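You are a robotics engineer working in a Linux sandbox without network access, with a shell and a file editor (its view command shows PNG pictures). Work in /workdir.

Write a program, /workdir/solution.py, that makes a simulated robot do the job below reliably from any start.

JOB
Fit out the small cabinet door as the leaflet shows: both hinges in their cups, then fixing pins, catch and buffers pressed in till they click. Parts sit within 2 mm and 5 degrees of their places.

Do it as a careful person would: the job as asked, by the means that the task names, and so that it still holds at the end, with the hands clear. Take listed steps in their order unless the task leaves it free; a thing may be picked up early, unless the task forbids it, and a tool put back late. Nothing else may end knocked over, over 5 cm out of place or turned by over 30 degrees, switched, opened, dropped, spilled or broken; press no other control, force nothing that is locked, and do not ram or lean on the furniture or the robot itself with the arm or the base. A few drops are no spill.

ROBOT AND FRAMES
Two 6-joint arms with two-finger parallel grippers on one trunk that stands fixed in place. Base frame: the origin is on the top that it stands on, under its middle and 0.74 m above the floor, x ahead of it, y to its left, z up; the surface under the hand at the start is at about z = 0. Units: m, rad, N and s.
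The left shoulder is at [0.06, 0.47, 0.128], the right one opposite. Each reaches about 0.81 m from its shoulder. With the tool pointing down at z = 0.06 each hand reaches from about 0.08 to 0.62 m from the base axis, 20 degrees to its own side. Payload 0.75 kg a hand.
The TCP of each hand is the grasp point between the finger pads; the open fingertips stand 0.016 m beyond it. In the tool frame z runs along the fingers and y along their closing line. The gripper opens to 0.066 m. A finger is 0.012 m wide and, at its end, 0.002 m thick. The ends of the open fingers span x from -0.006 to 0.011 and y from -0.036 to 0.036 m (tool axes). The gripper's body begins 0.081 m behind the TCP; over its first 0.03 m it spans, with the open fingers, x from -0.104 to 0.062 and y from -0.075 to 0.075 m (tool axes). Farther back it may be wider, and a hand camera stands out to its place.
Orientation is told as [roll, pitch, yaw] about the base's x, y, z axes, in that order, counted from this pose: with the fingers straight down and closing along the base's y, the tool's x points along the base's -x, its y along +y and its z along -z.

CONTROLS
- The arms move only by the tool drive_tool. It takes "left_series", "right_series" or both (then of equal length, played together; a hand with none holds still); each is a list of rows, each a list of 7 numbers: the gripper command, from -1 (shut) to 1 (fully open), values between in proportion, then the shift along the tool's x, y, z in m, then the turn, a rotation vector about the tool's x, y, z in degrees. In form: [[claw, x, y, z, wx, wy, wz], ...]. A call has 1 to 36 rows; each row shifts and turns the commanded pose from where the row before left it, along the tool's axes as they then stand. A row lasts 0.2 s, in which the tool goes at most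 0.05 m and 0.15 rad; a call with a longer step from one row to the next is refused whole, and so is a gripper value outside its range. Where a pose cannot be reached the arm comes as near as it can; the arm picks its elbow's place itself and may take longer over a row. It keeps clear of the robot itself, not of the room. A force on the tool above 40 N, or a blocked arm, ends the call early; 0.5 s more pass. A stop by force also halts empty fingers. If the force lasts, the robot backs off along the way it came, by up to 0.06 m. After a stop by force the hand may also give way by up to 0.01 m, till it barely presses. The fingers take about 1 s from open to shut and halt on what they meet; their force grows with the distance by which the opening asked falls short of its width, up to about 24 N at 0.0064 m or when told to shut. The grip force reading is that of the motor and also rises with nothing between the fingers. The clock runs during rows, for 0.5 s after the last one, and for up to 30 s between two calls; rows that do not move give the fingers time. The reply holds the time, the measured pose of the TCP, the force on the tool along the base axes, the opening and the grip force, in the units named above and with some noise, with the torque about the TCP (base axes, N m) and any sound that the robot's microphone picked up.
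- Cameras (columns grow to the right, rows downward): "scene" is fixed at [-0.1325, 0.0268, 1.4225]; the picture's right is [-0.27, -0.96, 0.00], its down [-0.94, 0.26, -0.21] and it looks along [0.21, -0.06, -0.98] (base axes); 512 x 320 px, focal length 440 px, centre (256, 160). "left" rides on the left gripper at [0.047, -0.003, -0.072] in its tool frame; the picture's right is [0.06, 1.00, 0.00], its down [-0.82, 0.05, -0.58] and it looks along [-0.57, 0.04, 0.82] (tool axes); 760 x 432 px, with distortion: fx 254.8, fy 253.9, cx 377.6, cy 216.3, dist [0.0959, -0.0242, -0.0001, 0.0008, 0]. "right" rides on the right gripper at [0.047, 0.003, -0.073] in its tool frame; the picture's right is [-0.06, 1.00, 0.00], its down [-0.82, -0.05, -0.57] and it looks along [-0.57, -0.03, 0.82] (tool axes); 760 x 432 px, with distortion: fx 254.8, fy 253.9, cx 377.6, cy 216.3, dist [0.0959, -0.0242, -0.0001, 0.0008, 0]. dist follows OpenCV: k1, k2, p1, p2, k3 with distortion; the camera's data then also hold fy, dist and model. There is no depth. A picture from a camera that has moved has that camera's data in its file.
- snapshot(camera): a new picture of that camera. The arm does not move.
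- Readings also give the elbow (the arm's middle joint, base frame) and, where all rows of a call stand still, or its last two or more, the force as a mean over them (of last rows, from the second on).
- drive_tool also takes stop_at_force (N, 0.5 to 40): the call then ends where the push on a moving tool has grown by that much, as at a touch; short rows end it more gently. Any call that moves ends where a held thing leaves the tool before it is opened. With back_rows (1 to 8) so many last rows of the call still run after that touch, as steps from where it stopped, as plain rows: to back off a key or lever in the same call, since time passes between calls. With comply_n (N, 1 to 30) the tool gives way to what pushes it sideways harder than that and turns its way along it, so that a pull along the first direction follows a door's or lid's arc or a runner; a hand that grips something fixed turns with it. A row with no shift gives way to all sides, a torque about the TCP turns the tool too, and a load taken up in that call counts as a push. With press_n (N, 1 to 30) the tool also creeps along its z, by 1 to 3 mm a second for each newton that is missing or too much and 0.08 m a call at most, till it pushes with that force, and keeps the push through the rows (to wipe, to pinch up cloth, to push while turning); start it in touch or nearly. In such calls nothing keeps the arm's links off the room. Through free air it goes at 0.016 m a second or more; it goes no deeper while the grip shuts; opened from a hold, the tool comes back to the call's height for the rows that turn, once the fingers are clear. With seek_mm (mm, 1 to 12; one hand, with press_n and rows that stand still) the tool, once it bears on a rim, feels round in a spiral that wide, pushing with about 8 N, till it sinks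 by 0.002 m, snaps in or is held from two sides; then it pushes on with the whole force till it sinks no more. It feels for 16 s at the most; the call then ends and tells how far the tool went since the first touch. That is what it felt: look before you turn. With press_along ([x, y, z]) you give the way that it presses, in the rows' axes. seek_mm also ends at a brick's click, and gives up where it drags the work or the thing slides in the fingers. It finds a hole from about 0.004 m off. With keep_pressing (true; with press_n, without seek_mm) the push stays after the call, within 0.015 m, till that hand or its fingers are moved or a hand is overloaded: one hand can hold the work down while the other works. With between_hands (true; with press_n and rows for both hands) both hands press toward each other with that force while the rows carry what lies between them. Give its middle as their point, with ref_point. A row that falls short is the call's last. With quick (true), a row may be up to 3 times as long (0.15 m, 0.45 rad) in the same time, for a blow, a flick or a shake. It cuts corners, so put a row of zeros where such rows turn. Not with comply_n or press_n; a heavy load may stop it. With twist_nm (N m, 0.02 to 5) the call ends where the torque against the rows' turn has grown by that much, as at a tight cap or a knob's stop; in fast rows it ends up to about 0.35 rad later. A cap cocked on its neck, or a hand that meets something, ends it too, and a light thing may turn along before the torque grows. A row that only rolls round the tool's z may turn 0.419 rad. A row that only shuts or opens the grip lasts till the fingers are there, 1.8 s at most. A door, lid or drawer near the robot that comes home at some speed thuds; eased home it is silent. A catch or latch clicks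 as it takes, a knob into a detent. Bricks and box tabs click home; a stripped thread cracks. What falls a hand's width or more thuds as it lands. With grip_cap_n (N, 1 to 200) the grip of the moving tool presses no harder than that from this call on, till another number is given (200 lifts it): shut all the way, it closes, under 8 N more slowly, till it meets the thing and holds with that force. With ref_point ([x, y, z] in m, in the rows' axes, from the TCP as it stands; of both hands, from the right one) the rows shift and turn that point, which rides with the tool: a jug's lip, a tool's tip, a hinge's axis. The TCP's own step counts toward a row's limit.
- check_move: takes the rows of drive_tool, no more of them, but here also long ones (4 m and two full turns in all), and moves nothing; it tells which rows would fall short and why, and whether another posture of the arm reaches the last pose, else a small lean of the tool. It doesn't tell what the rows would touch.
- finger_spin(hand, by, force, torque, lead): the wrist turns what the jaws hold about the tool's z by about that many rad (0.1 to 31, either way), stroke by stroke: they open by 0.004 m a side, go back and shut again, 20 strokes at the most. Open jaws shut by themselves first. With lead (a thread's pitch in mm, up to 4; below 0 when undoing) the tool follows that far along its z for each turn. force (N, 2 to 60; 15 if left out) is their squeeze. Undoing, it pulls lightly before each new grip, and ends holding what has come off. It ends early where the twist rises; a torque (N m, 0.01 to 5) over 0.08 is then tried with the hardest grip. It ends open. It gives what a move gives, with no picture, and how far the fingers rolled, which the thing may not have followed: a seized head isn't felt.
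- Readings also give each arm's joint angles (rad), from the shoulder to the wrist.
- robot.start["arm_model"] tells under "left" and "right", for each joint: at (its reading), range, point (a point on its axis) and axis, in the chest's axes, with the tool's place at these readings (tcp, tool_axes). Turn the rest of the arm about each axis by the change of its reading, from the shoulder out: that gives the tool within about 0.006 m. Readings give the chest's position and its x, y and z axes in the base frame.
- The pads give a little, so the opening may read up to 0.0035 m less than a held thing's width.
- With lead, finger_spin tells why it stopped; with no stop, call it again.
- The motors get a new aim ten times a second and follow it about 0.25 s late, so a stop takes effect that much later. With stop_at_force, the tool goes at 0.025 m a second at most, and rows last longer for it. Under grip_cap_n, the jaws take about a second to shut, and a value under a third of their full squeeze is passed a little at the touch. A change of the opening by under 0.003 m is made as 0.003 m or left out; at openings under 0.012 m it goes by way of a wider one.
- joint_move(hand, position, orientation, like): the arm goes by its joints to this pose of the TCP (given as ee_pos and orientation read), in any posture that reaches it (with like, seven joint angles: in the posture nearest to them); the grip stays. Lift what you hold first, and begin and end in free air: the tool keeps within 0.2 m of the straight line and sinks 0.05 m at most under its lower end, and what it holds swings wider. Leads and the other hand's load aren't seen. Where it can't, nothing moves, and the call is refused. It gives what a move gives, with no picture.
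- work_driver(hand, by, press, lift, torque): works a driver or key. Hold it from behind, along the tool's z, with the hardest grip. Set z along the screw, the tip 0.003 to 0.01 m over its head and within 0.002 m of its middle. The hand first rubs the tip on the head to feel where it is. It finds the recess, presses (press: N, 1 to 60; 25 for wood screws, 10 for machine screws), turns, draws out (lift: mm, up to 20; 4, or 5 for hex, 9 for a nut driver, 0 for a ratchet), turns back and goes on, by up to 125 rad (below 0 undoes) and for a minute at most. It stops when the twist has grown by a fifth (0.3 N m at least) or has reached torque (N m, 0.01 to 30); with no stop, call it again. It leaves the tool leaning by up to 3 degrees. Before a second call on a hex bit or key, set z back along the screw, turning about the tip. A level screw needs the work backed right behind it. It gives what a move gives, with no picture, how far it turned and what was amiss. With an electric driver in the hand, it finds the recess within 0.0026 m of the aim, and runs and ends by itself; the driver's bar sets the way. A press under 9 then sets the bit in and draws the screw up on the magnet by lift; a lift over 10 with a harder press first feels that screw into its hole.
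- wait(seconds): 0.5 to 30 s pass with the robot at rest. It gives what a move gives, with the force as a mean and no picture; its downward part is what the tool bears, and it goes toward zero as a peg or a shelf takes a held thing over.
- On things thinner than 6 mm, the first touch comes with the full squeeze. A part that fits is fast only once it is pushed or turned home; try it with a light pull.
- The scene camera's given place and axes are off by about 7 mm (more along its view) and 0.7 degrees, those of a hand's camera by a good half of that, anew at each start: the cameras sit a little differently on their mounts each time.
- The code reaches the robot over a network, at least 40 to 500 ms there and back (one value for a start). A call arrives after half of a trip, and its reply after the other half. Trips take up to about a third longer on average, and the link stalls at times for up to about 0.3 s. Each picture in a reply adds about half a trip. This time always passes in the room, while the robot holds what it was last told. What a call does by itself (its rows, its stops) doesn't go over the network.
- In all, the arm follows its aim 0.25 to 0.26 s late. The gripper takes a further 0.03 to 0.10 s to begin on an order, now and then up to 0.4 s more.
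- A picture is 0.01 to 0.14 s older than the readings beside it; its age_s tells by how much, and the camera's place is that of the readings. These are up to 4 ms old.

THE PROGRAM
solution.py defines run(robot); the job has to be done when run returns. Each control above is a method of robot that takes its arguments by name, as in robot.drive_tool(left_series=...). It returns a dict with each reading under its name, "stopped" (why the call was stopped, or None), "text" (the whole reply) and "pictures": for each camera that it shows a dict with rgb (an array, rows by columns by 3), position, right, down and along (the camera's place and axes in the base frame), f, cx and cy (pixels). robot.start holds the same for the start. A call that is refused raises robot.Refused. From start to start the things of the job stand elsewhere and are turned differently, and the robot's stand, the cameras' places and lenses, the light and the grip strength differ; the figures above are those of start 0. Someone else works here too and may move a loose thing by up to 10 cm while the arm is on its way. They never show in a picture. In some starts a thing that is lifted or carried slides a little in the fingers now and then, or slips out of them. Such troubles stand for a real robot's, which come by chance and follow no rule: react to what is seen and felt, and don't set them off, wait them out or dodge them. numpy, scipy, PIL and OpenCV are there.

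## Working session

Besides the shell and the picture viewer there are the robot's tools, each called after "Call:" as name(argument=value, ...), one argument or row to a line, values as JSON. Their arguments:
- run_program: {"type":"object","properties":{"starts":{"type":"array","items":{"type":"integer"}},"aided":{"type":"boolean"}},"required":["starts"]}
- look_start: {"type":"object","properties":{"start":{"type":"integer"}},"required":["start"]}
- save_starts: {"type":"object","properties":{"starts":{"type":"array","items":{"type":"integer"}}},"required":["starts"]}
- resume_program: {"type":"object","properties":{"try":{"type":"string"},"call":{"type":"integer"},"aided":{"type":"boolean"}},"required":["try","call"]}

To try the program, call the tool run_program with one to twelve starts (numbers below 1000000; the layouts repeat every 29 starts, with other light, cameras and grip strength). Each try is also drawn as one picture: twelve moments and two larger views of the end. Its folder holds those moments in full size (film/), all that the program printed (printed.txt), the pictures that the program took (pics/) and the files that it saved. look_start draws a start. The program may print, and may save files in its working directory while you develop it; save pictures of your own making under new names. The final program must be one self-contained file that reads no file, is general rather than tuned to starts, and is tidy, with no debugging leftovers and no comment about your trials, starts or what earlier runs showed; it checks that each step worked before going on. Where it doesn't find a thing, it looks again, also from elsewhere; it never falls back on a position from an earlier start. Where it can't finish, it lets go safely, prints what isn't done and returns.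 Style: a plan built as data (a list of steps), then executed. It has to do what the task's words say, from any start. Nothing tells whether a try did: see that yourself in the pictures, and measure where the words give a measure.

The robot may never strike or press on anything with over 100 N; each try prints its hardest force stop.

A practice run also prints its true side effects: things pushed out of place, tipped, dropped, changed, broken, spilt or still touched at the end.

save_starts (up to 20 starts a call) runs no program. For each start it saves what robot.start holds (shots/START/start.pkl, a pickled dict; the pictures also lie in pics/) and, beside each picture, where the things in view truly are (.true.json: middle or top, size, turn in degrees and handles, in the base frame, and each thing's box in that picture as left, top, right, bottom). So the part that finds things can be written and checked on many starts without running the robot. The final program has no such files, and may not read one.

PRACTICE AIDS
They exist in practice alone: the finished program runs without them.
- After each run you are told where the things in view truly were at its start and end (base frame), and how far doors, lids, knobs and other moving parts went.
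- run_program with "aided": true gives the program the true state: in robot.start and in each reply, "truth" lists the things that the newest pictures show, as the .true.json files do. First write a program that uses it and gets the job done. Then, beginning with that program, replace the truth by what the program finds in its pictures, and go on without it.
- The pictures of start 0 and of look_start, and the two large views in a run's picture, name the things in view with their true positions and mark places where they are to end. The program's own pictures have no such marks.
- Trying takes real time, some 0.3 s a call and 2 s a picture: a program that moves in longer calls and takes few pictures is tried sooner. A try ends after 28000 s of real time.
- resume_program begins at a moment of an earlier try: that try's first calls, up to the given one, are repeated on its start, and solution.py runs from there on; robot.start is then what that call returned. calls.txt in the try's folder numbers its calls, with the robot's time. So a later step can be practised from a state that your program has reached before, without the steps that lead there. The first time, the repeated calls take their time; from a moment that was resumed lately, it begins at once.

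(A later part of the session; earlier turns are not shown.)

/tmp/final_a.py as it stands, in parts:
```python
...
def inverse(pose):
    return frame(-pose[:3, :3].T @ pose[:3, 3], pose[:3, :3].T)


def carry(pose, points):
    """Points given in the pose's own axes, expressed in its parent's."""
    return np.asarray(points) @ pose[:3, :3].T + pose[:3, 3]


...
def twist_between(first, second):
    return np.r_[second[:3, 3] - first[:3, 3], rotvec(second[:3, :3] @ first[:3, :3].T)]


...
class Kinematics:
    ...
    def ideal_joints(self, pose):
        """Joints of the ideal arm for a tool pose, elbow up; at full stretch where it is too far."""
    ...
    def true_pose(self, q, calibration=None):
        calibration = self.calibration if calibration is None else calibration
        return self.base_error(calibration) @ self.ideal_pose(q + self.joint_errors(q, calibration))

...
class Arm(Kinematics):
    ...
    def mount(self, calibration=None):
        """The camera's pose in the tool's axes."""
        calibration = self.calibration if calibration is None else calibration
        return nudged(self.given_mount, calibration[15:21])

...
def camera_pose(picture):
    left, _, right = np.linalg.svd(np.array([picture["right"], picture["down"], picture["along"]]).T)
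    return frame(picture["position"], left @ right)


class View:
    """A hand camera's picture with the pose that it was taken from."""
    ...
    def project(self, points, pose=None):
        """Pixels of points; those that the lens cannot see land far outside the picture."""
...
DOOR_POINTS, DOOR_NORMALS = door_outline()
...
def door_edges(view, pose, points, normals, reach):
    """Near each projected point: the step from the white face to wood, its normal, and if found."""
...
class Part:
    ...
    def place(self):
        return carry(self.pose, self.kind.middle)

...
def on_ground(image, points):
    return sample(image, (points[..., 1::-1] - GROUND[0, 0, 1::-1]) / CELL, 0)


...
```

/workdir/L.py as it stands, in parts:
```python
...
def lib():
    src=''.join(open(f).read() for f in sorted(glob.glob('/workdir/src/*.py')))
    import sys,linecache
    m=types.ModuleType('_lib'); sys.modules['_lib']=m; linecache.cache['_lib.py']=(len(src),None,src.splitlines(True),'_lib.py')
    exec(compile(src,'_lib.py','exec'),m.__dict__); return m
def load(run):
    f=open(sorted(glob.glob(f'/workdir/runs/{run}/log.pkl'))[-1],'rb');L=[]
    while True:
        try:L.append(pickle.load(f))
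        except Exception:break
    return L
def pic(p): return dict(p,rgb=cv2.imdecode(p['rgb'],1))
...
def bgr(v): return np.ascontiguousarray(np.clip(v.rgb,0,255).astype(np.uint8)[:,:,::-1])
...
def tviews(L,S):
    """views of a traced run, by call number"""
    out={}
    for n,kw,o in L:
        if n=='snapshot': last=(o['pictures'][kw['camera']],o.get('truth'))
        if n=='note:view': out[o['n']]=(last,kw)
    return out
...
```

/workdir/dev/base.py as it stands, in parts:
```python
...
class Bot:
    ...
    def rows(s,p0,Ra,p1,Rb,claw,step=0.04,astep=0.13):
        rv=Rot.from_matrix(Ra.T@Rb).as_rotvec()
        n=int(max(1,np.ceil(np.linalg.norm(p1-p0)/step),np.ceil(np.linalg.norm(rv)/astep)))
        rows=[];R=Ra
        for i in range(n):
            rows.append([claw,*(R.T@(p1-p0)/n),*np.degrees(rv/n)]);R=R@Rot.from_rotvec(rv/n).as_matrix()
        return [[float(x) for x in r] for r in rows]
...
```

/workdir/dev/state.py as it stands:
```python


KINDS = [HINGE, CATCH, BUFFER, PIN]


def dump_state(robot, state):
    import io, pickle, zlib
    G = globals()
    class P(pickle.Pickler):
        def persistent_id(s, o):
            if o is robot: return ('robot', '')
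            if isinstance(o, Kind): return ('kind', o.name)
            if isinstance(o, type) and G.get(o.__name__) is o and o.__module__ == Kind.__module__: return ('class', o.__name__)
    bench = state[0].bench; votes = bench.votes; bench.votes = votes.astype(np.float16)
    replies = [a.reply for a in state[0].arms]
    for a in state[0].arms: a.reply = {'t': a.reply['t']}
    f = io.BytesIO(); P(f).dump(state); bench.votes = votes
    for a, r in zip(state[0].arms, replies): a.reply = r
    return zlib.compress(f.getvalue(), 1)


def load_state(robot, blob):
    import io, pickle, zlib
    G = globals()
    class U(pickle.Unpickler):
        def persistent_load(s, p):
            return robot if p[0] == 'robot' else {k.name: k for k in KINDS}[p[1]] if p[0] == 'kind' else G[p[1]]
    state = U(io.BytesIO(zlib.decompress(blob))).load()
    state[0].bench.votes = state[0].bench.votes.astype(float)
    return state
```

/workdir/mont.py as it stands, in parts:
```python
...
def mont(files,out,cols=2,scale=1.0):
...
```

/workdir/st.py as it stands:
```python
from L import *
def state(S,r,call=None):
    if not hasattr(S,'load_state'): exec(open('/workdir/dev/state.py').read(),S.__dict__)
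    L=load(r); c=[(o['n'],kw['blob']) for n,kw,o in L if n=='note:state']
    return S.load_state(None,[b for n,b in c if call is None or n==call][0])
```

```bash
cd /workdir && cat > an51.py <<'E'
from st import *
S=lib()
for r,c in (('038_start79',516),('038_start50',None),('038_start21',None)):
    L=load(r); c=[o['n'] for n,kw,o in L if n=='note:state' and kw['step']=='fixing pin 4'][1]
    f,plan=state(S,r,c); b=f.bench
    for p in b.loose:
        if p.kind is S.PIN:
            print(r,c,p.place*1000,p.match,'rack dist along x:',[round(float(S.on_ground(b.from_racks,p.place[None]+[d/1000,0,0])[0])*1000,1) for d in (-10,-6,-3,0,6,20,30,40,50)])
E
python3 an51.py; sed -n 1,14p runs/038_start49/trace.txt | cut -c1-200; sed -n '1005,1100p' runs/038_start49/trace.txt | grep -v "moved right" | cut -c1-190 | head -70
```

```text
038_start79 601 [ 215.98 -330.89    6.  ] 0.6111268401145935 rack dist along x: [-7.0, -3.0, 0.0, 3.0, 9.0, 23.0, 17.0, 7.0, -3.0]
038_start79 601 [ 158.   -434.28    6.07] 0.40112424378443234 rack dist along x: [67.2, 65.4, 64.2, 63.1, 61.3, 59.3, 59.2, 59.2, 59.2]
038_start50 608 [ 215.33 -330.68    6.07] 0.6277316808700562 rack dist along x: [-5.7, -1.7, 1.3, 4.3, 10.3, 24.3, 19.7, 9.7, -0.3]
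038_start21 588 [268.32  20.28  24.  ] 1.0 rack dist along x: [140.3, 142.8, 144.8, 146.8, 150.8, 157.6, 153.7, 149.7, 144.9]
   0      0  calibrate()
  40     86  survey()
 107    139    loose hinge@[121.1 215.6 15.2] m0.96 yaw-77 zx[-0.02, 0.0, 1.0]
 107    139    loose hinge@[337.4 258.5 15.1] m0.84 yaw51 zx[-0.4, 0.04, 0.92]
 107    139    loose buffer@[208.2 -217.0 7.6] m1.00 yaw-89 zx[1.0, -0.01, 0.02]
 107    139    loose pin@[151.8 -98.5 6.0] m1.00 yaw-233 zx[1.0, 0.0, 0.02]
 107    139    loose pin@[439.6 -328.9 6.0] m0.97 yaw19 zx[1.0, -0.0, 0.02]
 107    139    loose buffer@[450.5 -358.6 7.5] m0.96 yaw-177 zx[1.0, -0.0, -0.02]
 107    139    loose pin@[400.2 -454.6 6.0] m0.95 yaw-247 zx[1.0, -0.01, -0.01]
 107    139    loose pin@[456.6 -279.2 6.0] m0.93 yaw-151 zx[1.0, -0.01, -0.02]
 107    139    loose catch@[205.1 -451.3 7.9] m0.88 yaw-84 zx[1.0, 0.01, 0.0]
 107    139    loose pin@[167.2 438.3 6.0] m0.56 yaw73 zx[1.0, 0.0, -0.02]
 107    139    loose pin@[168.8 508.0 6.0] m0.44 yaw87 zx[1.0, 0.01, 0.02]
 107    139  fit(hinge 1, <9:hinge 1>)
 995   1282    look right[247.5 -155.9 55.7] w0.0 F[1.1, 1.3, 1.5] drift [0.0 0.0 0.0]
1002   1290    settle([247.3 -155.3 52.0] az-0 t0, [3.0 0.0 16.0]) -> 0.0003 right[247.3 -154.9 52.0] w0.0 F[1.0, 0.6, -1.1]
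1003   1292    lower(right[247.3 -154.9 52.0] w0.0 F[1.0, 0.6, -1.1], [247.3 -155.3 46.0] az-0 t0, 0.0020) -> 0.0007 right[247.3 -154.9 46.7] w0.0 F[-1.3, -0.1, 2.2]
1004   1293     drive 3 True right[245.9 -154.5 45.9] w0.0 F[-2.6, 1.0, 8.3] []
1005   1294     drive 3 True right[245.5 -154.4 45.7] w0.0 F[-2.7, 1.2, 10.8] []
1006   1295     drive 3 True right[244.4 -153.5 45.4] w0.0 F[-5.1, 0.2, 14.5] []
1007   1296     drive 3 True right[243.4 -153.2 44.8] w0.0 F[-7.8, 1.4, 17.1] []
1008   1297     drive 3 True right[242.8 -153.3 44.1] w0.0 F[-8.9, 4.2, 19.6] []
1009   1298     drive 3 True right[242.6 -154.0 41.2] w0.0 F[-12.5, 5.2, 21.0] []
1010   1299     drive 3 True right[242.5 -153.9 40.9] w0.0 F[-13.0, 5.6, 23.2] []
1011   1300     drive 3 True right[243.8 -151.7 39.4] w0.0 F[-12.9, 8.6, 30.0] []
1012   1301     drive 4 True right[243.9 -151.4 39.9] w0.0 F[-0.5, 1.6, 1.6] []
1012   1301    push([3.0 0.0 16.0], 28) -> [240.3 -151.7 23.5] right[243.9 -151.4 39.9] w0.0 F[-0.5, 1.6, 1.6]
1013   1302   press -> -0.0050 
1013   1302   check(buffer 2)
1013   1302    seen_in_hole(buffer@[244.3 -155.3 18.8] m0.00 yaw-16 zx[0.0, 0.0, 1.0])
1017   1305     look right[272.6 -159.6 74.5] w66.0 F[-1.8, -2.4, -1.0] drift [-1.3 0.9 -0.3]
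1017   1305     fit buffer@[246.2 -157.2 20.9] m0.59 yaw-16 zx[-0.01, 0.0, 1.0] moved [1.9 -1.9 0.9] [0.4, 0.4, -0.2]
1020   1308     look right[239.1 -165.1 80.4] w66.0 F[1.4, 2.5, -0.2] drift [-0.7 1.7 -0.3]
1020   1308     fit buffer@[246.2 -157.1 21.2] m0.42 yaw-16 zx[-0.01, 0.02, 1.0] moved [2.0 -1.8 1.2] [1.3, 0.1, 0.0]
1020   1308    seen_in_hole -> <2:False buffer@[246.2 -157.1 21.2] m0.42 yaw-16 zx[-0.01, 0.02, 1.0]> 
1020   1308   !! check the buffer does not stand in its hole
1020   1308  !! fit the buffer does not stand in its hole
1020   1308  recover()
1022   1311  fit(buffer 2, <9:hinge 1>)
1022   1311   seen_in_hole(buffer@[244.3 -155.3 18.8] m0.00 yaw-1 zx[0.0, 0.0, 1.0])
1025   1318    moved left [247.4 -138.3 84.9] az-94 t25
1026   1318    look left[250.4 -138.6 85.5] w66.0 F[-0.5, 1.2, 0.7] drift [1.0 -0.5 -0.2]
1026   1318    fit buffer@[246.8 -156.6 23.2] m0.48 yaw-1 zx[-0.05, -0.0, 1.0] moved [2.5 -1.2 3.2] [-0.1, 2.6, -0.3]
1028   1323    moved left [300.0 400.0 230.0] az-10 t0
1031   1326    look right[234.4 -161.5 83.2] w66.0 F[-0.1, 0.3, 0.8] drift [1.0 -0.1 0.8]
1031   1326    fit buffer@[246.5 -157.7 20.2] m0.32 yaw-1 zx[-0.01, 0.04, 1.0] moved [2.2 -2.3 0.2] [2.3, 0.7, -0.2]
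1031   1326   seen_in_hole -> <2:False buffer@[246.5 -157.7 20.2] m0.32 yaw-1 zx[-0.01, 0.04, 1.0]> 
1031   1326   inspect(buffer@[246.2 -157.1 21.2] m1.00 yaw-16 zx[-0.01, 0.02, 1.0])
1034   1328    look right[274.8 -160.9 77.0] w66.0 F[-3.1, -2.5, -0.4] drift [-1.3 0.5 0.1]
1034   1328    fit buffer@[247.0 -157.6 21.8] m0.61 yaw-15 zx[-0.01, 0.02, 1.0] moved [0.7 -0.4 0.6] [-0.0, 0.0, 0.5]
1037   1330    look right[275.4 -161.3 168.7] w66.0 F[0.2, -0.1, -1.7] drift [-0.6 0.7 -1.6]
1037   1330    fit buffer@[246.4 -157.6 21.3] m0.75 yaw-15 zx[-0.06, 0.04, 1.0] moved [0.2 -0.5 0.1] [1.8, 2.6, 0.5]
1040   1332    look right[274.5 -163.5 80.3] w66.0 F[0.2, 0.7, 1.9] drift [-1.3 1.0 1.2]
1040   1332    fit buffer@[246.5 -157.6 21.8] m0.86 yaw-15 zx[-0.14, 0.09, 0.99] moved [0.1 0.0 0.5] [3.8, 3.9, 1.0]
1040   1332    measure(buffer@[246.5 -157.6 21.8] m0.78 yaw-15 zx[-0.14, 0.09, 0.99], )
1040   1332    measure -> buffer@[246.5 -157.6 21.8] m0.78 yaw-15 zx[-0.14, 0.09, 0.99] 
1040   1332   inspect -> buffer@[246.5 -157.6 21.8] m0.78 yaw-15 zx[-0.14, 0.09, 0.99] 
1040   1332   fitting_holds(buffer@[246.5 -157.6 21.8] m0.78 yaw-15 zx[-0.14, 0.09, 0.99], [244.3 -155.3 18.0] az179 t0) -> <4:<2:0.8552 hold(right (0, 0, 5.5) w15 f1 l52 g6.5)>> 0.1s
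1040   1332   direct_holds(buffer@[246.5 -157.6 21.8] m0.78 yaw-15 zx[-0.14, 0.09, 0.99], <4:<2:0.8552 hold(right (0, 0, 5.5) w15 f1 l52 g6.5)>>) -> <0:> 0.0s
1040   1332   pick(buffer@[246.5 -157.6 21.8] m0.78 yaw-15 zx[-0.14, 0.09, 0.99], <0:>)
1040   1332   stage(buffer@[246.5 -157.6 21.8] m0.78 yaw-15 zx[-0.14, 0.09, 0.99], <4:<2:0.8552 hold(right (0, 0, 5.5) w15 f1 l52 g6.5)>>)
1040   1332    spots(buffer@[246.5 -157.6 21.8] m0.78 yaw-15 zx[-0.14, 0.09, 0.99], <4:<2:0.8552 hold(right (0, 0, 5.5) w15 f1 l52 g6.5)>>) -> <216:<2:1.1204 [323.3 -25.5 25.5] az-76 t90>> 0
1040   1332    fetchings(buffer@[246.5 -157.6 21.8] m0.78 yaw-15 zx[-0.14, 0.09, 0.99]) -> <209:<2:0.8546 hold(right (0, 0, 5.5) w15 f1 l0 g6.5)>> 2.1s
1040   1332    pick(buffer@[246.5 -157.6 21.8] m0.78 yaw-15 zx[-0.14, 0.09, 0.99], <3:hold(right (0, 0, 5.5) w15 f-1 l-24 g6.5)>)
1044   1353     look right[245.4 -149.4 60.1] w28.0 F[-1.3, -4.0, 0.2] drift [-1.1 1.8 0.1]
1044   1353     fit buffer@[246.5 -157.6 22.1] m0.84 yaw-14 zx[-0.16, 0.09, 0.98] moved [0.1 -0.0 0.3] [0.6, 0.7, 1.0]
1045   1354     settle([246.3 -152.9 51.4] az109 t25) -> 0.0007 right[246.6 -152.6 50.9] w28.0 F[-1.3, -2.8, 0.9]
1046   1356     lower(right[246.6 -152.6 50.9] w28.0 F[-1.3, -2.8, 0.9], [246.3 -152.9 39.4] az109 t25) -> 0.0005 right[246.7 -151.8 39.9] w28.0 F[0.2, 0.4, 1.7]
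1047   1357     settle([246.3 -152.9 38.4] az109 t25) -> 0.0005 right[246.3 -153.4 38.1] w28.0 F[-1.4, -1.4, 0.1]
1048   1358     lower(right[246.3 -153.4 38.1] w28.0 F[-1.4, -1.4, 0.1], [246.3 -152.9 35.4] az109 t25) -> 0.0011 right[246.5 -153.0 36.5] w27.8 F[-0.9, 1.4, 9.6]
1051   1361    pick -> right[245.0 -153.1 65.5] w13.2 F[-0.2, 0.3, -2.4] 
1051   1361    lay_down(right[245.0 -153.1 65.5] w13.2 F[-0.2, 0.3, -2.4], <216:<2:1.1204 [323.3 -25.5 25.5] az-76 t90>>)
1054   1365      look right[324.4 -96.7 54.7] w13.2 F[-0.1, 0.3, 1.3] drift [-2.3 0.4 -0.9]
1054   1365      fit buffer@[320.9 -81.8 49.6] m0.48 yaw-255 zx[1.0, -0.0, 0.02] moved [-1.3 0.9 3.5] [-1.0, -0.3, -0.2]
1054   1365     look_in_hand(right[326.7 -97.1 55.5] w13.2 F[-0.1, 0.3, 1.3]) ->  right[324.4 -96.7 54.7] w13.2 F[-0.1, 0.3, 1.3]
1055   1368      lower(right[324.4 -96.7 54.7] w13.2 F[-0.1, 0.3, 1.3], [326.3 -95.1 29.7] az104 t57) -> 0.0060 right[327.9 -94.0 35.7] w13.2 F[-2.3, -4.5, 11.7]
1055   1368     touch_down(right[324.4 -96.7 54.7] w13.2 F[-0.1, 0.3, 1.3], [326.3 -95.1 33.2] az104 t57) -> 0.0060 right[327.9 -94.0 35.7] w13.2 F[-2.3, -4.5, 11.7]
1057   1370     let_go(right[327.9 -94.0 35.7] w13.2 F[-2.3, -4.5, 11.7]) -> buffer@[323.0 -76.8 35.6] m1.00 yaw-256 zx[1.0, -0.0, -0.02] right[327.7 -91.4 39.6] w22.4 F[-0.1, 0.1, -0.1]
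1058   1371    lay_down -> buffer@[323.0 -76.8 35.6] m1.00 yaw-256 zx[1.0, -0.0, -0.02] right[328.6 -88.9 77.1] w22.4 F[0.5, 0.3, -1.9]
1058   1371   stage -> buffer@[323.0 -76.8 35.6] m1.00 yaw-256 zx[1.0, -0.0, -0.02] 
1058   1371   inspect(buffer@[323.0 -76.8 35.6] m1.00 yaw-256 zx[1.0, -0.0, -0.02])
1062   1378    look right[323.0 -44.8 91.6] w66.0 F[0.2, -0.9, -0.6] drift [-0.3 1.2 -0.3]
1062   1378    found buffer@[327.4 -74.4 25.5] m0.91 yaw-258 zx[1.0, -0.0, -0.0]
1062   1378    fit buffer@[322.1 -75.4 35.5] m0.29 yaw-257 zx[1.0, -0.0, -0.02] moved [-0.9 1.4 -0.1] [0.4, -0.0, -0.4]
```

```bash
cd /workdir && cat > an52.py <<'E'
from st import *
import sys
S=lib()
for r in sys.argv[1:]:
    f,plan=state(S,r)
    out=[]
    for a in f.arms:
        m=np.array([S.twist_between(seen,a.true_pose(q)@a.mount()) for q,seen,root in a.sightings])
        out.append('%s n%d rms %.1fmm %.2fdeg base %s white %s'%(a.side[0],len(m),1000*np.sqrt((m[:,:3]**2).sum(1).mean()),np.degrees(np.sqrt((m[:,3:]**2).sum(1).mean())),np.r_[a.calibration[:3]*1000,np.degrees(a.calibration[3:5])].round(1),a.white.round(2)))
    print(r,' | '.join(out))
E
python3 an52.py 038_start49 038_start50 038_start51 038_start52 038_start53 038_start54 038_start24 038_start79; grep -c "look right.*drift \[0.0 0.0 0.0\]" runs/038_start{49,50,51,52}/trace.txt; cat an33.py | head -20; python3 an33.py 038_start49 992 995 1017 1020 1026 1031
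```

```text
038_start49 l n8 rms 1.2mm 0.24deg base [-2.2  0.3  1.1  0.7 -0.2] white [1.03 0.99 0.98] | r n8 rms 1.0mm 0.20deg base [ 0.6 -1.4  3.7 -0.6 -0. ] white [1.05 0.99 0.96]
038_start50 l n8 rms 0.4mm 0.07deg base [-0.1 -0.2 -0.5  0.1 -0.2] white [1.04 0.98 0.98] | r n8 rms 0.4mm 0.08deg base [ 0.6 -0.5 -0.2 -0.1 -0.4] white [1.04 0.98 0.99]
038_start51 l n8 rms 0.4mm 0.07deg base [-0.   1.6 -0.3  0.1 -0.1] white [1.06 0.99 0.96] | r n8 rms 0.7mm 0.13deg base [-0.  -1.6 -0.8  0.4 -0.2] white [1.01 0.99 1.  ]
038_start52 l n8 rms 0.3mm 0.04deg base [ 0.2  1.5 -0.  -0.   0.2] white [1. 1. 1.] | r n8 rms 0.4mm 0.05deg base [-0.5 -1.  -0.7  0.1  0.1] white [1.03 1.   0.97]
038_start53 l n8 rms 0.3mm 0.07deg base [ 0.3  0.7 -1.3 -0.1 -0. ] white [1. 1. 1.] | r n8 rms 0.3mm 0.07deg base [-0.5 -0.2  0.4 -0.  -0.3] white [0.99 1.01 1.  ]
038_start54 l n8 rms 0.4mm 0.06deg base [-0.4 -0.4 -2.  -0.4  0.7] white [1.04 1.   0.96] | r n8 rms 0.4mm 0.09deg base [ 0.4 -0.3 -0.6  0.1 -0.2] white [1.04 0.99 0.96]
038_start24 l n8 rms 0.3mm 0.05deg base [ 0.3  0.7 -0.6 -0.1  0.1] white [0.99 0.99 1.02] | r n8 rms 0.4mm 0.08deg base [-0.6 -0.2 -0.1  0.  -0.3] white [1.02 0.99 0.99]
038_start79 l n8 rms 0.3mm 0.05deg base [-0.2 -0.5 -0.8  0.1 -0.3] white [1.02 1.   0.98] | r n8 rms 0.3mm 0.06deg base [ 0.5 -0.4 -1.   0.  -0.4] white [1.04 1.   0.96]
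runs/038_start49/trace.txt:39
runs/038_start50/trace.txt:33
runs/038_start51/trace.txt:20
runs/038_start52/trace.txt:24
from L import *
import sys
S=lib(); L=load(sys.argv[1]); TV=tviews(L,S); ims=[]
for n in map(int,sys.argv[2:]):
    v=tview(TV,n,S); im=bgr(v)[40:400,140:620].copy(); cv2.putText(im,str(n),(3,14),0,0.5,(0,160,0)); ims.append(im)
mont(ims,'v/m.png',3)Traceback (most recent call last):
  File "/workdir/an33.py", line 5, in <module>
    v=tview(TV,n,S); im=bgr(v)[40:400,140:620].copy(); cv2.putText(im,str(n),(3,14),0,0.5,(0,160,0)); ims.append(im)
  File "/workdir/L.py", line 67, in tview
    (p,truth),kw=TV[n]; v=S.View(pic(p),kw['pose'],kw['q'],kw['mount'],kw['width'],kw['white']); v.kw=kw; v.truth=truth; v.n=n; return v
                 ~~^^^
KeyError: 992
```

View /workdir/v/m.png

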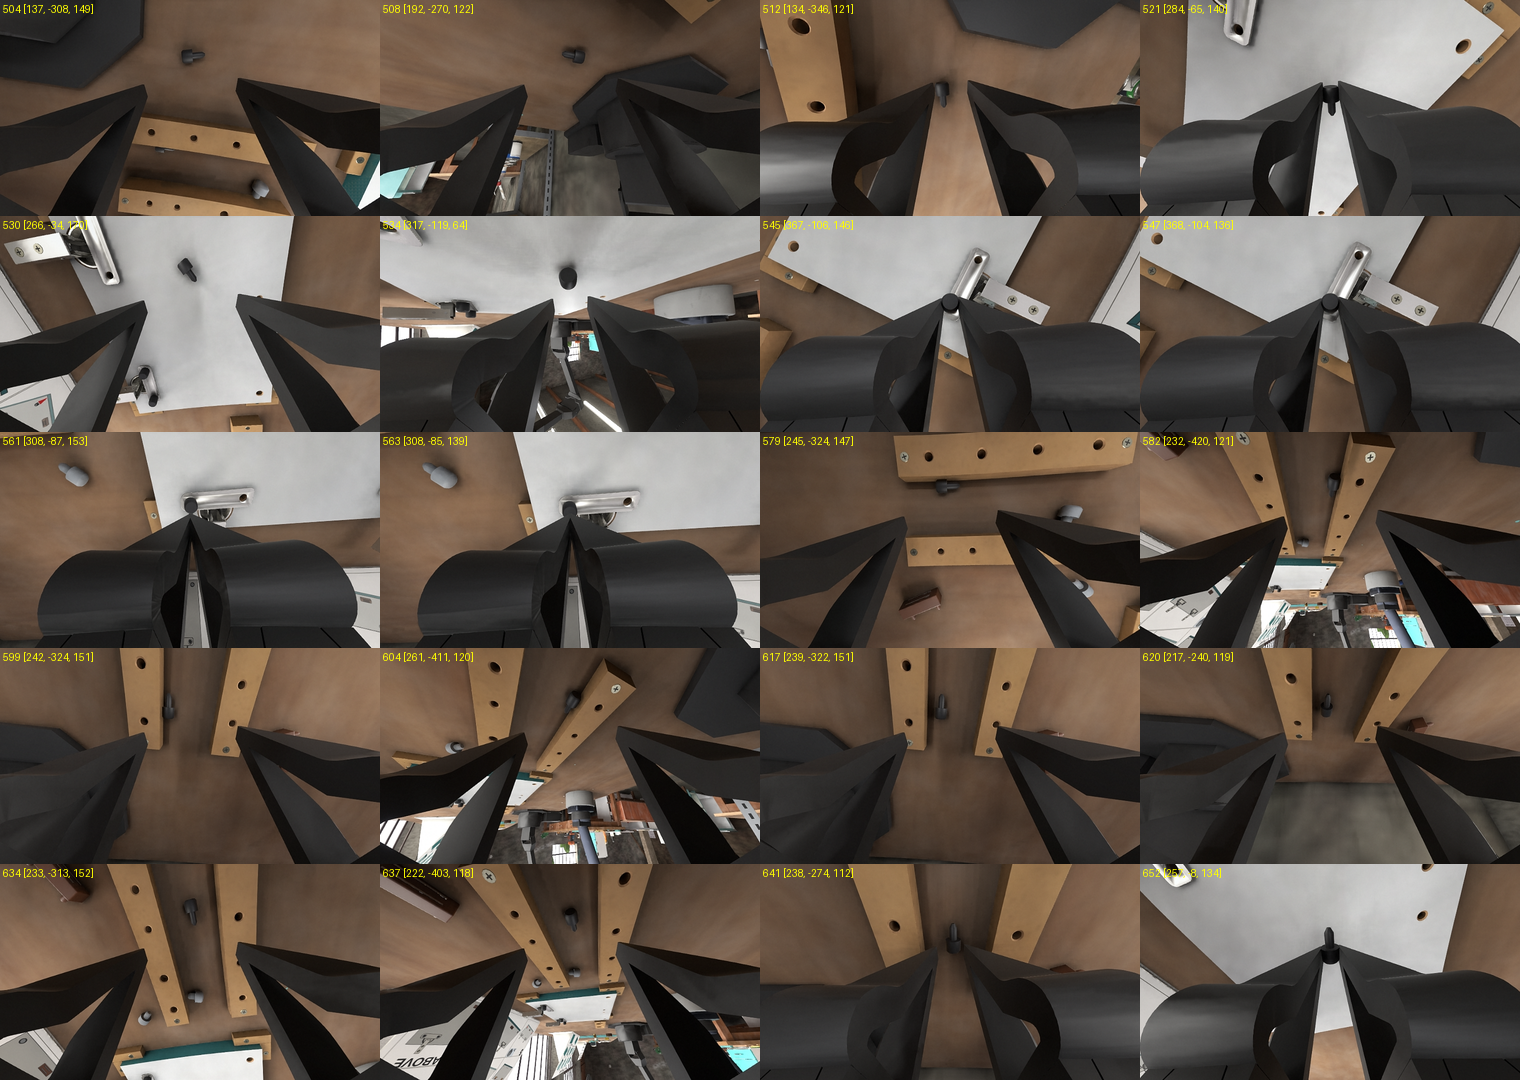

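```bash
cd /workdir && cat > an53.py <<'E'
from st import *
import sys
S=lib(); r=sys.argv[1]; L=load(r); f,plan=state(S,r); TV=tviews(L,S); ims=[]
snaps=[(o['n'],kw['camera'],o['pictures'][kw['camera']]) for n,kw,o in L if n=='snapshot']
for a in f.arms:
    for n,c,p in [s for s in snaps if s[1]==a.side][1:9][int(sys.argv[2]):int(sys.argv[3])]:
        p=pic(p); q=a.ideal_joints(S.camera_pose(p)@S.inverse(a.given_mount))
        seen=min(a.sightings,key=lambda s:np.abs(s[0]-q).sum())[1]
        v=S.View(p,seen,q,a.mount(),0.066,a.white); im=bgr(v).copy()
        pts=S.carry(f.bench.door,S.DOOR_POINTS); e,ac,found=S.door_edges(v,seen,pts,S.DOOR_NORMALS@f.bench.door[:3,:3].T,4); px=v.project(pts)
        for x,y,k in zip(px,e,found):
            if np.abs(x).max()<2000: cv2.circle(im,tuple(np.int32(x)),1,(0,0,255) if not k else (0,255,0) if np.linalg.norm(x-y)<0.7 else (255,0,0),-1)
        ims.append(im)
mont(ims,'v/m.png',2)
E
python3 an53.py 038_start49 0 3
```

```text
Traceback (most recent call last):
  File "/workdir/an53.py", line 4, in <module>
    snaps=[(o['n'],kw['camera'],o['pictures'][kw['camera']]) for n,kw,o in L if n=='snapshot']
            ~^^^^^
KeyError: 'n'
```

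View /workdir/v/m.png

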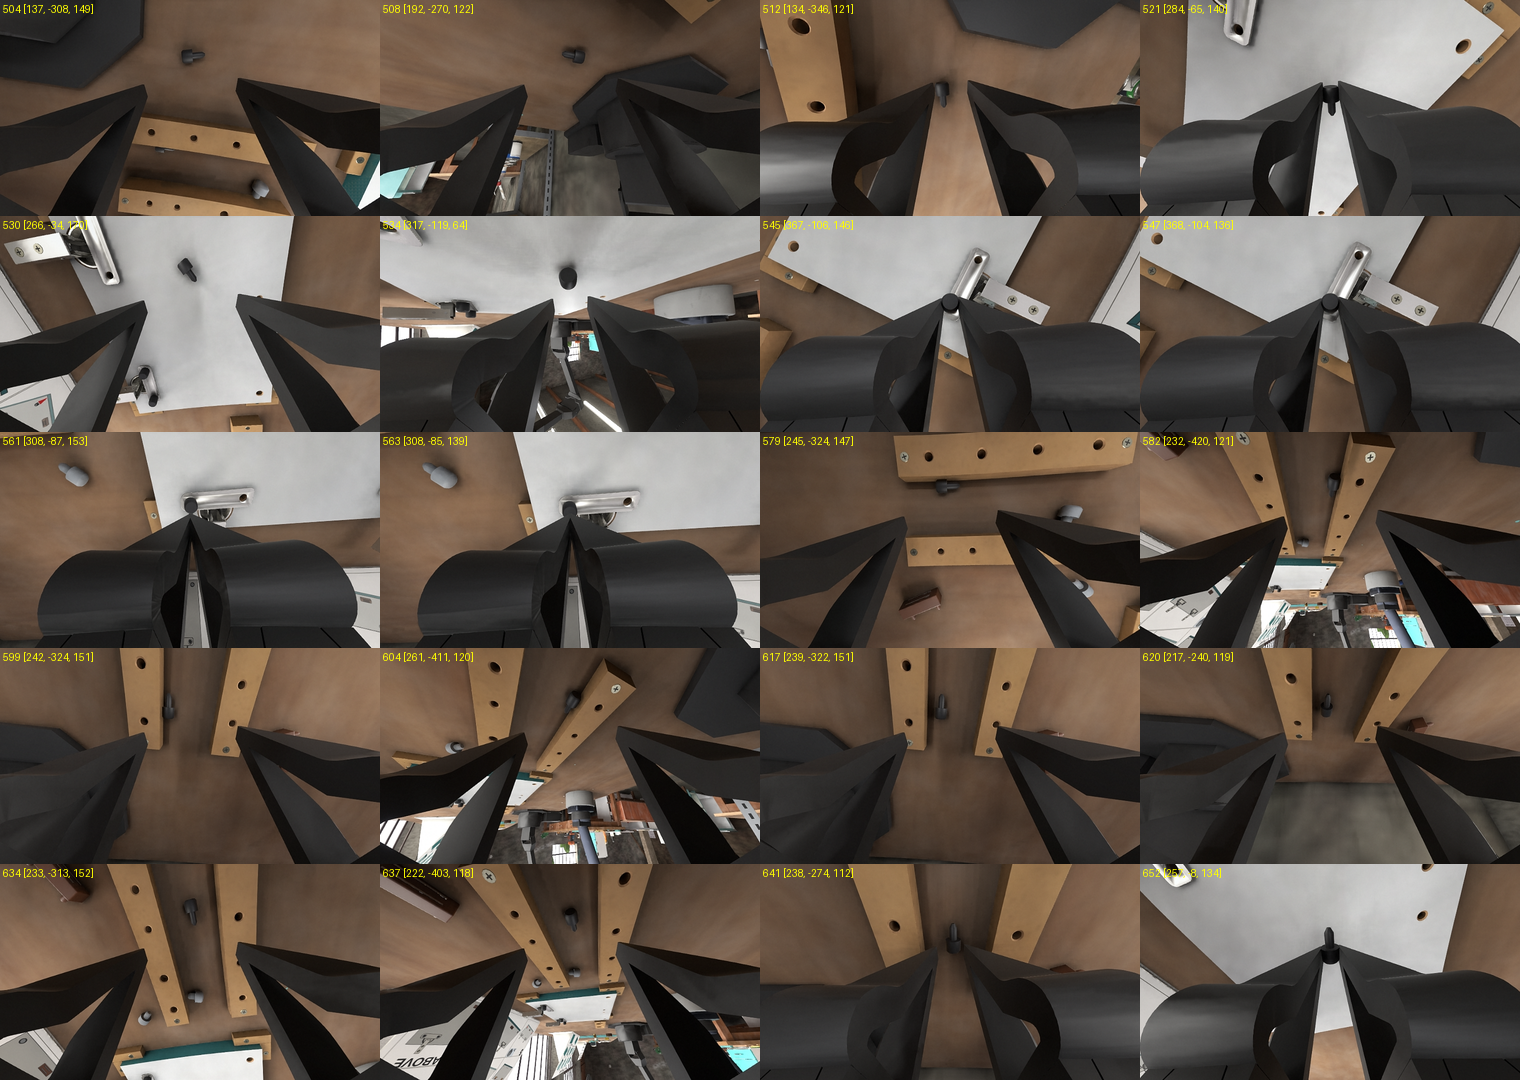

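```bash
cd /workdir && sed -i "s/(o\['n'\],kw\['camera'\]/(0,kw['camera']/" an53.py && python3 an53.py 038_start49 0 3 && echo ok
```

```text
ok
```

View /workdir/v/m.png

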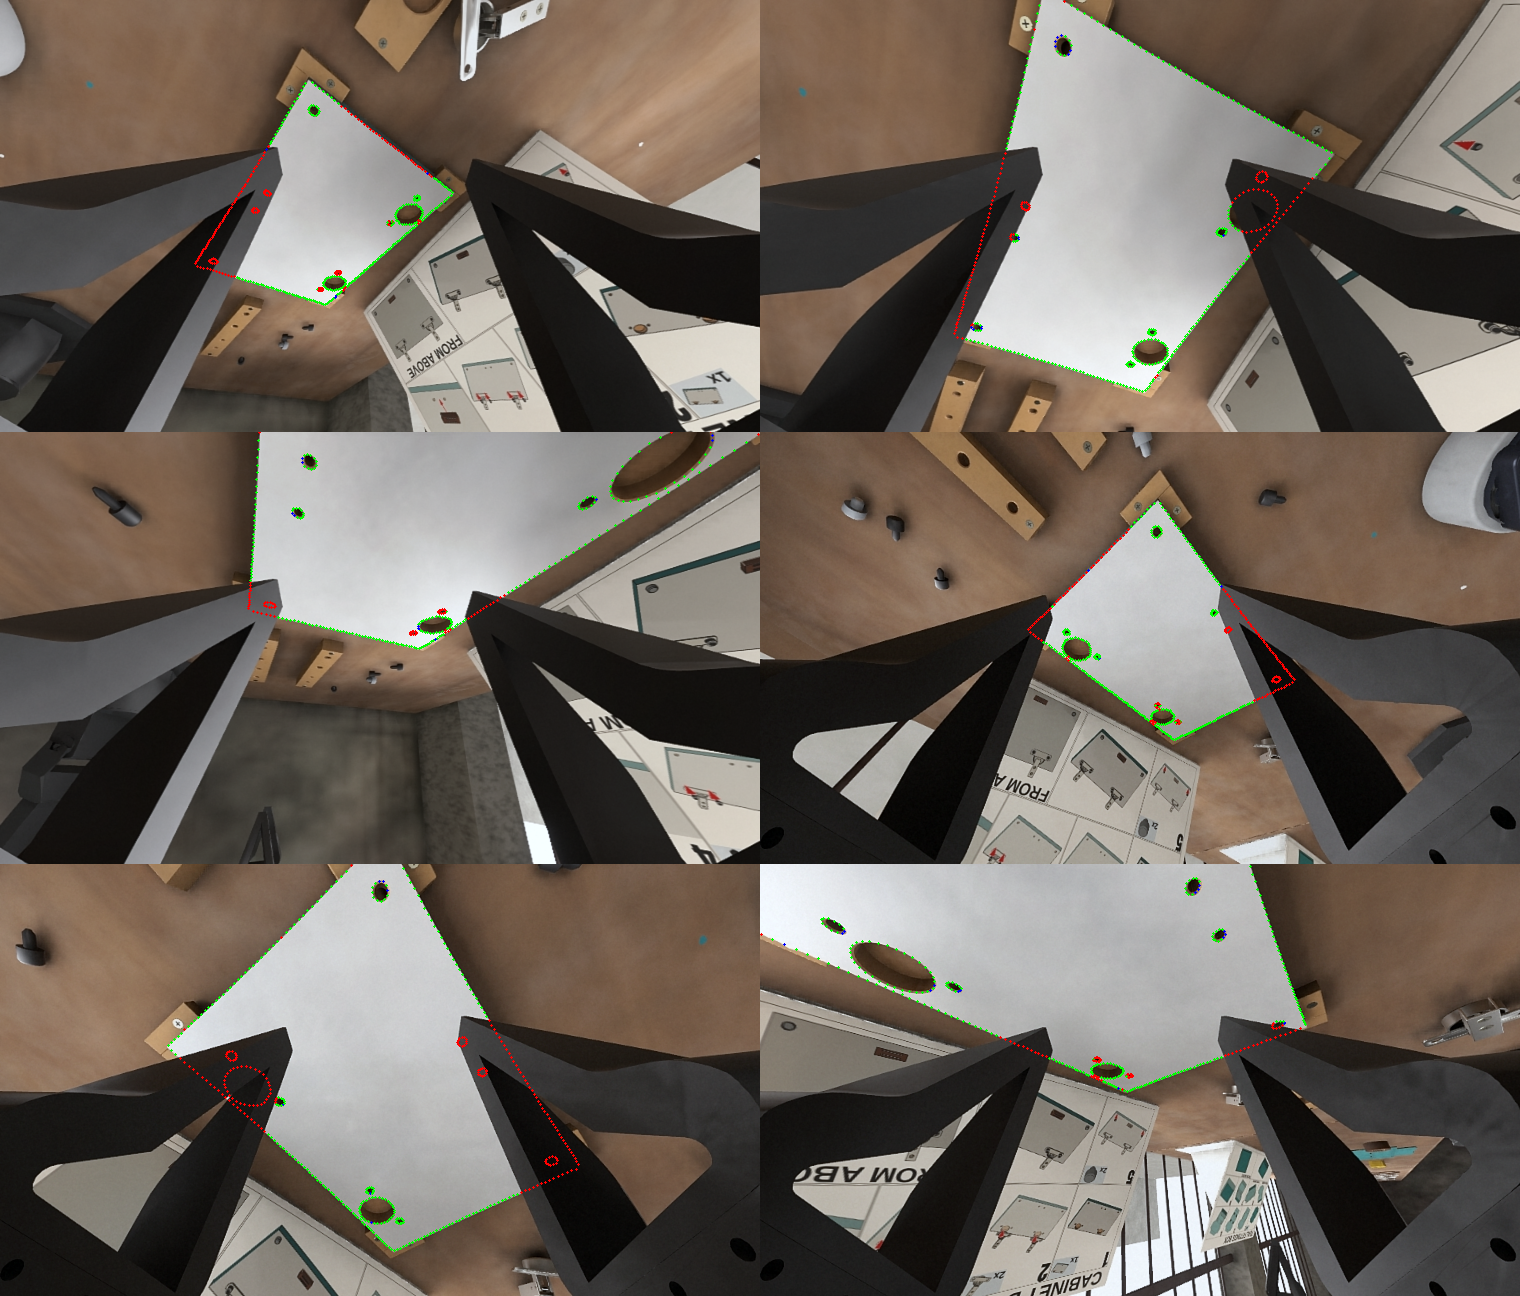

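```bash
cd /workdir && cat > an54.py <<'E'
from st import *
import sys
S=lib(); rows=[]
for r in sorted(glob.glob('runs/03[2348]_*'))+sorted(glob.glob('runs/029_*')):
    r=r[5:]
    fh=open(f'runs/{r}/log.pkl','rb'); blob=None
    while blob is None:
        n,kw,o=pickle.load(fh)
        if n=='note:state': blob=kw['blob']
    if not hasattr(S,'load_state'): exec(open('/workdir/dev/state.py').read(),S.__dict__)
    f,plan=S.load_state(None,blob); out=[]
    for a in f.arms:
        m=np.array([S.twist_between(seen,a.true_pose(q)@a.mount()) for q,seen,root in a.sightings])
        out+=[1000*np.sqrt((m[:,:3]**2).sum(1).mean())]
        if r=='038_start49': print(a.side,'\n',np.c_[m[:,:3]*1000,np.degrees(m[:,3:])].round(2),'\n',(a.calibration/S.CALIBRATION_SPREAD).round(1))
    rows.append((round(max(out),2),round(min(out),2),r[4:]))
rows.sort(reverse=True); print(len(rows),rows[:10],'median',rows[len(rows)//2])
E
python3 an54.py
```

```text
left 
 [[-0.62 -0.27 -0.54  0.05 -0.13 -0.12]
 [ 0.65 -1.4  -2.61  0.06  0.21 -0.16]
 [-0.05  0.47 -0.05 -0.12  0.01 -0.01]
 [-0.44  0.16 -0.12 -0.01  0.05  0.07]
 [ 0.57 -0.13  0.83  0.15  0.12 -0.17]
 [ 0.03 -0.19  0.37  0.02 -0.14  0.06]
 [ 0.46  0.09  0.27  0.04 -0.02 -0.11]
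 [ 0.15 -0.08  0.3   0.02  0.06  0.48]] 
 [-0.2  0.   0.4  1.3 -0.5 -1.1 -0.5  0.4 -0.5  1.9 -1.3  0.3 -0.7  0.5  0.5 -1.3  0.2  1.3 -0.5  0.2  0. ]
right 
 [[ 0.78  0.58  0.65 -0.09  0.18  0.03]
 [ 0.38  1.07 -1.96 -0.15  0.09  0.07]
 [-0.26 -0.57 -0.24  0.11  0.04 -0.03]
 [-0.56  0.17  0.1  -0.06 -0.02 -0.18]
 [-0.53 -0.33  0.21  0.22 -0.1   0.2 ]
 [ 0.3  -0.07  0.19 -0.07 -0.07 -0.03]
 [ 0.51  0.1   0.66 -0.09  0.01  0.2 ]
 [ 0.17 -0.22  0.17  0.1   0.04 -0.18]] 
 [ 0.1 -0.1  1.2 -1.1 -0.1 -0.  -0.   0.3 -0.5 -0.2  0.  -0.1 -0.7  0.7  0.3 -0.2  0.4 -0.4 -0.1 -0.5 -0. ]
60 [(np.float64(1.23), np.float64(1.04), 'start49'), (np.float64(0.87), np.float64(0.83), 'start11603'), (np.float64(0.77), np.float64(0.55), 'start5806'), (np.float64(0.75), np.float64(0.39), 'start51'), (np.float64(0.74), np.float64(0.43), 'start5813'), (np.float64(0.74), np.float64(0.39), 'start11608'), (np.float64(0.74), np.float64(0.33), 'start5814'), (np.float64(0.71), np.float64(0.69), 'start14507'), (np.float64(0.68), np.float64(0.37), 'start5801'), (np.float64(0.67), np.float64(0.37), 'start11614')] median (np.float64(0.49), np.float64(0.32), 'start5816')
```

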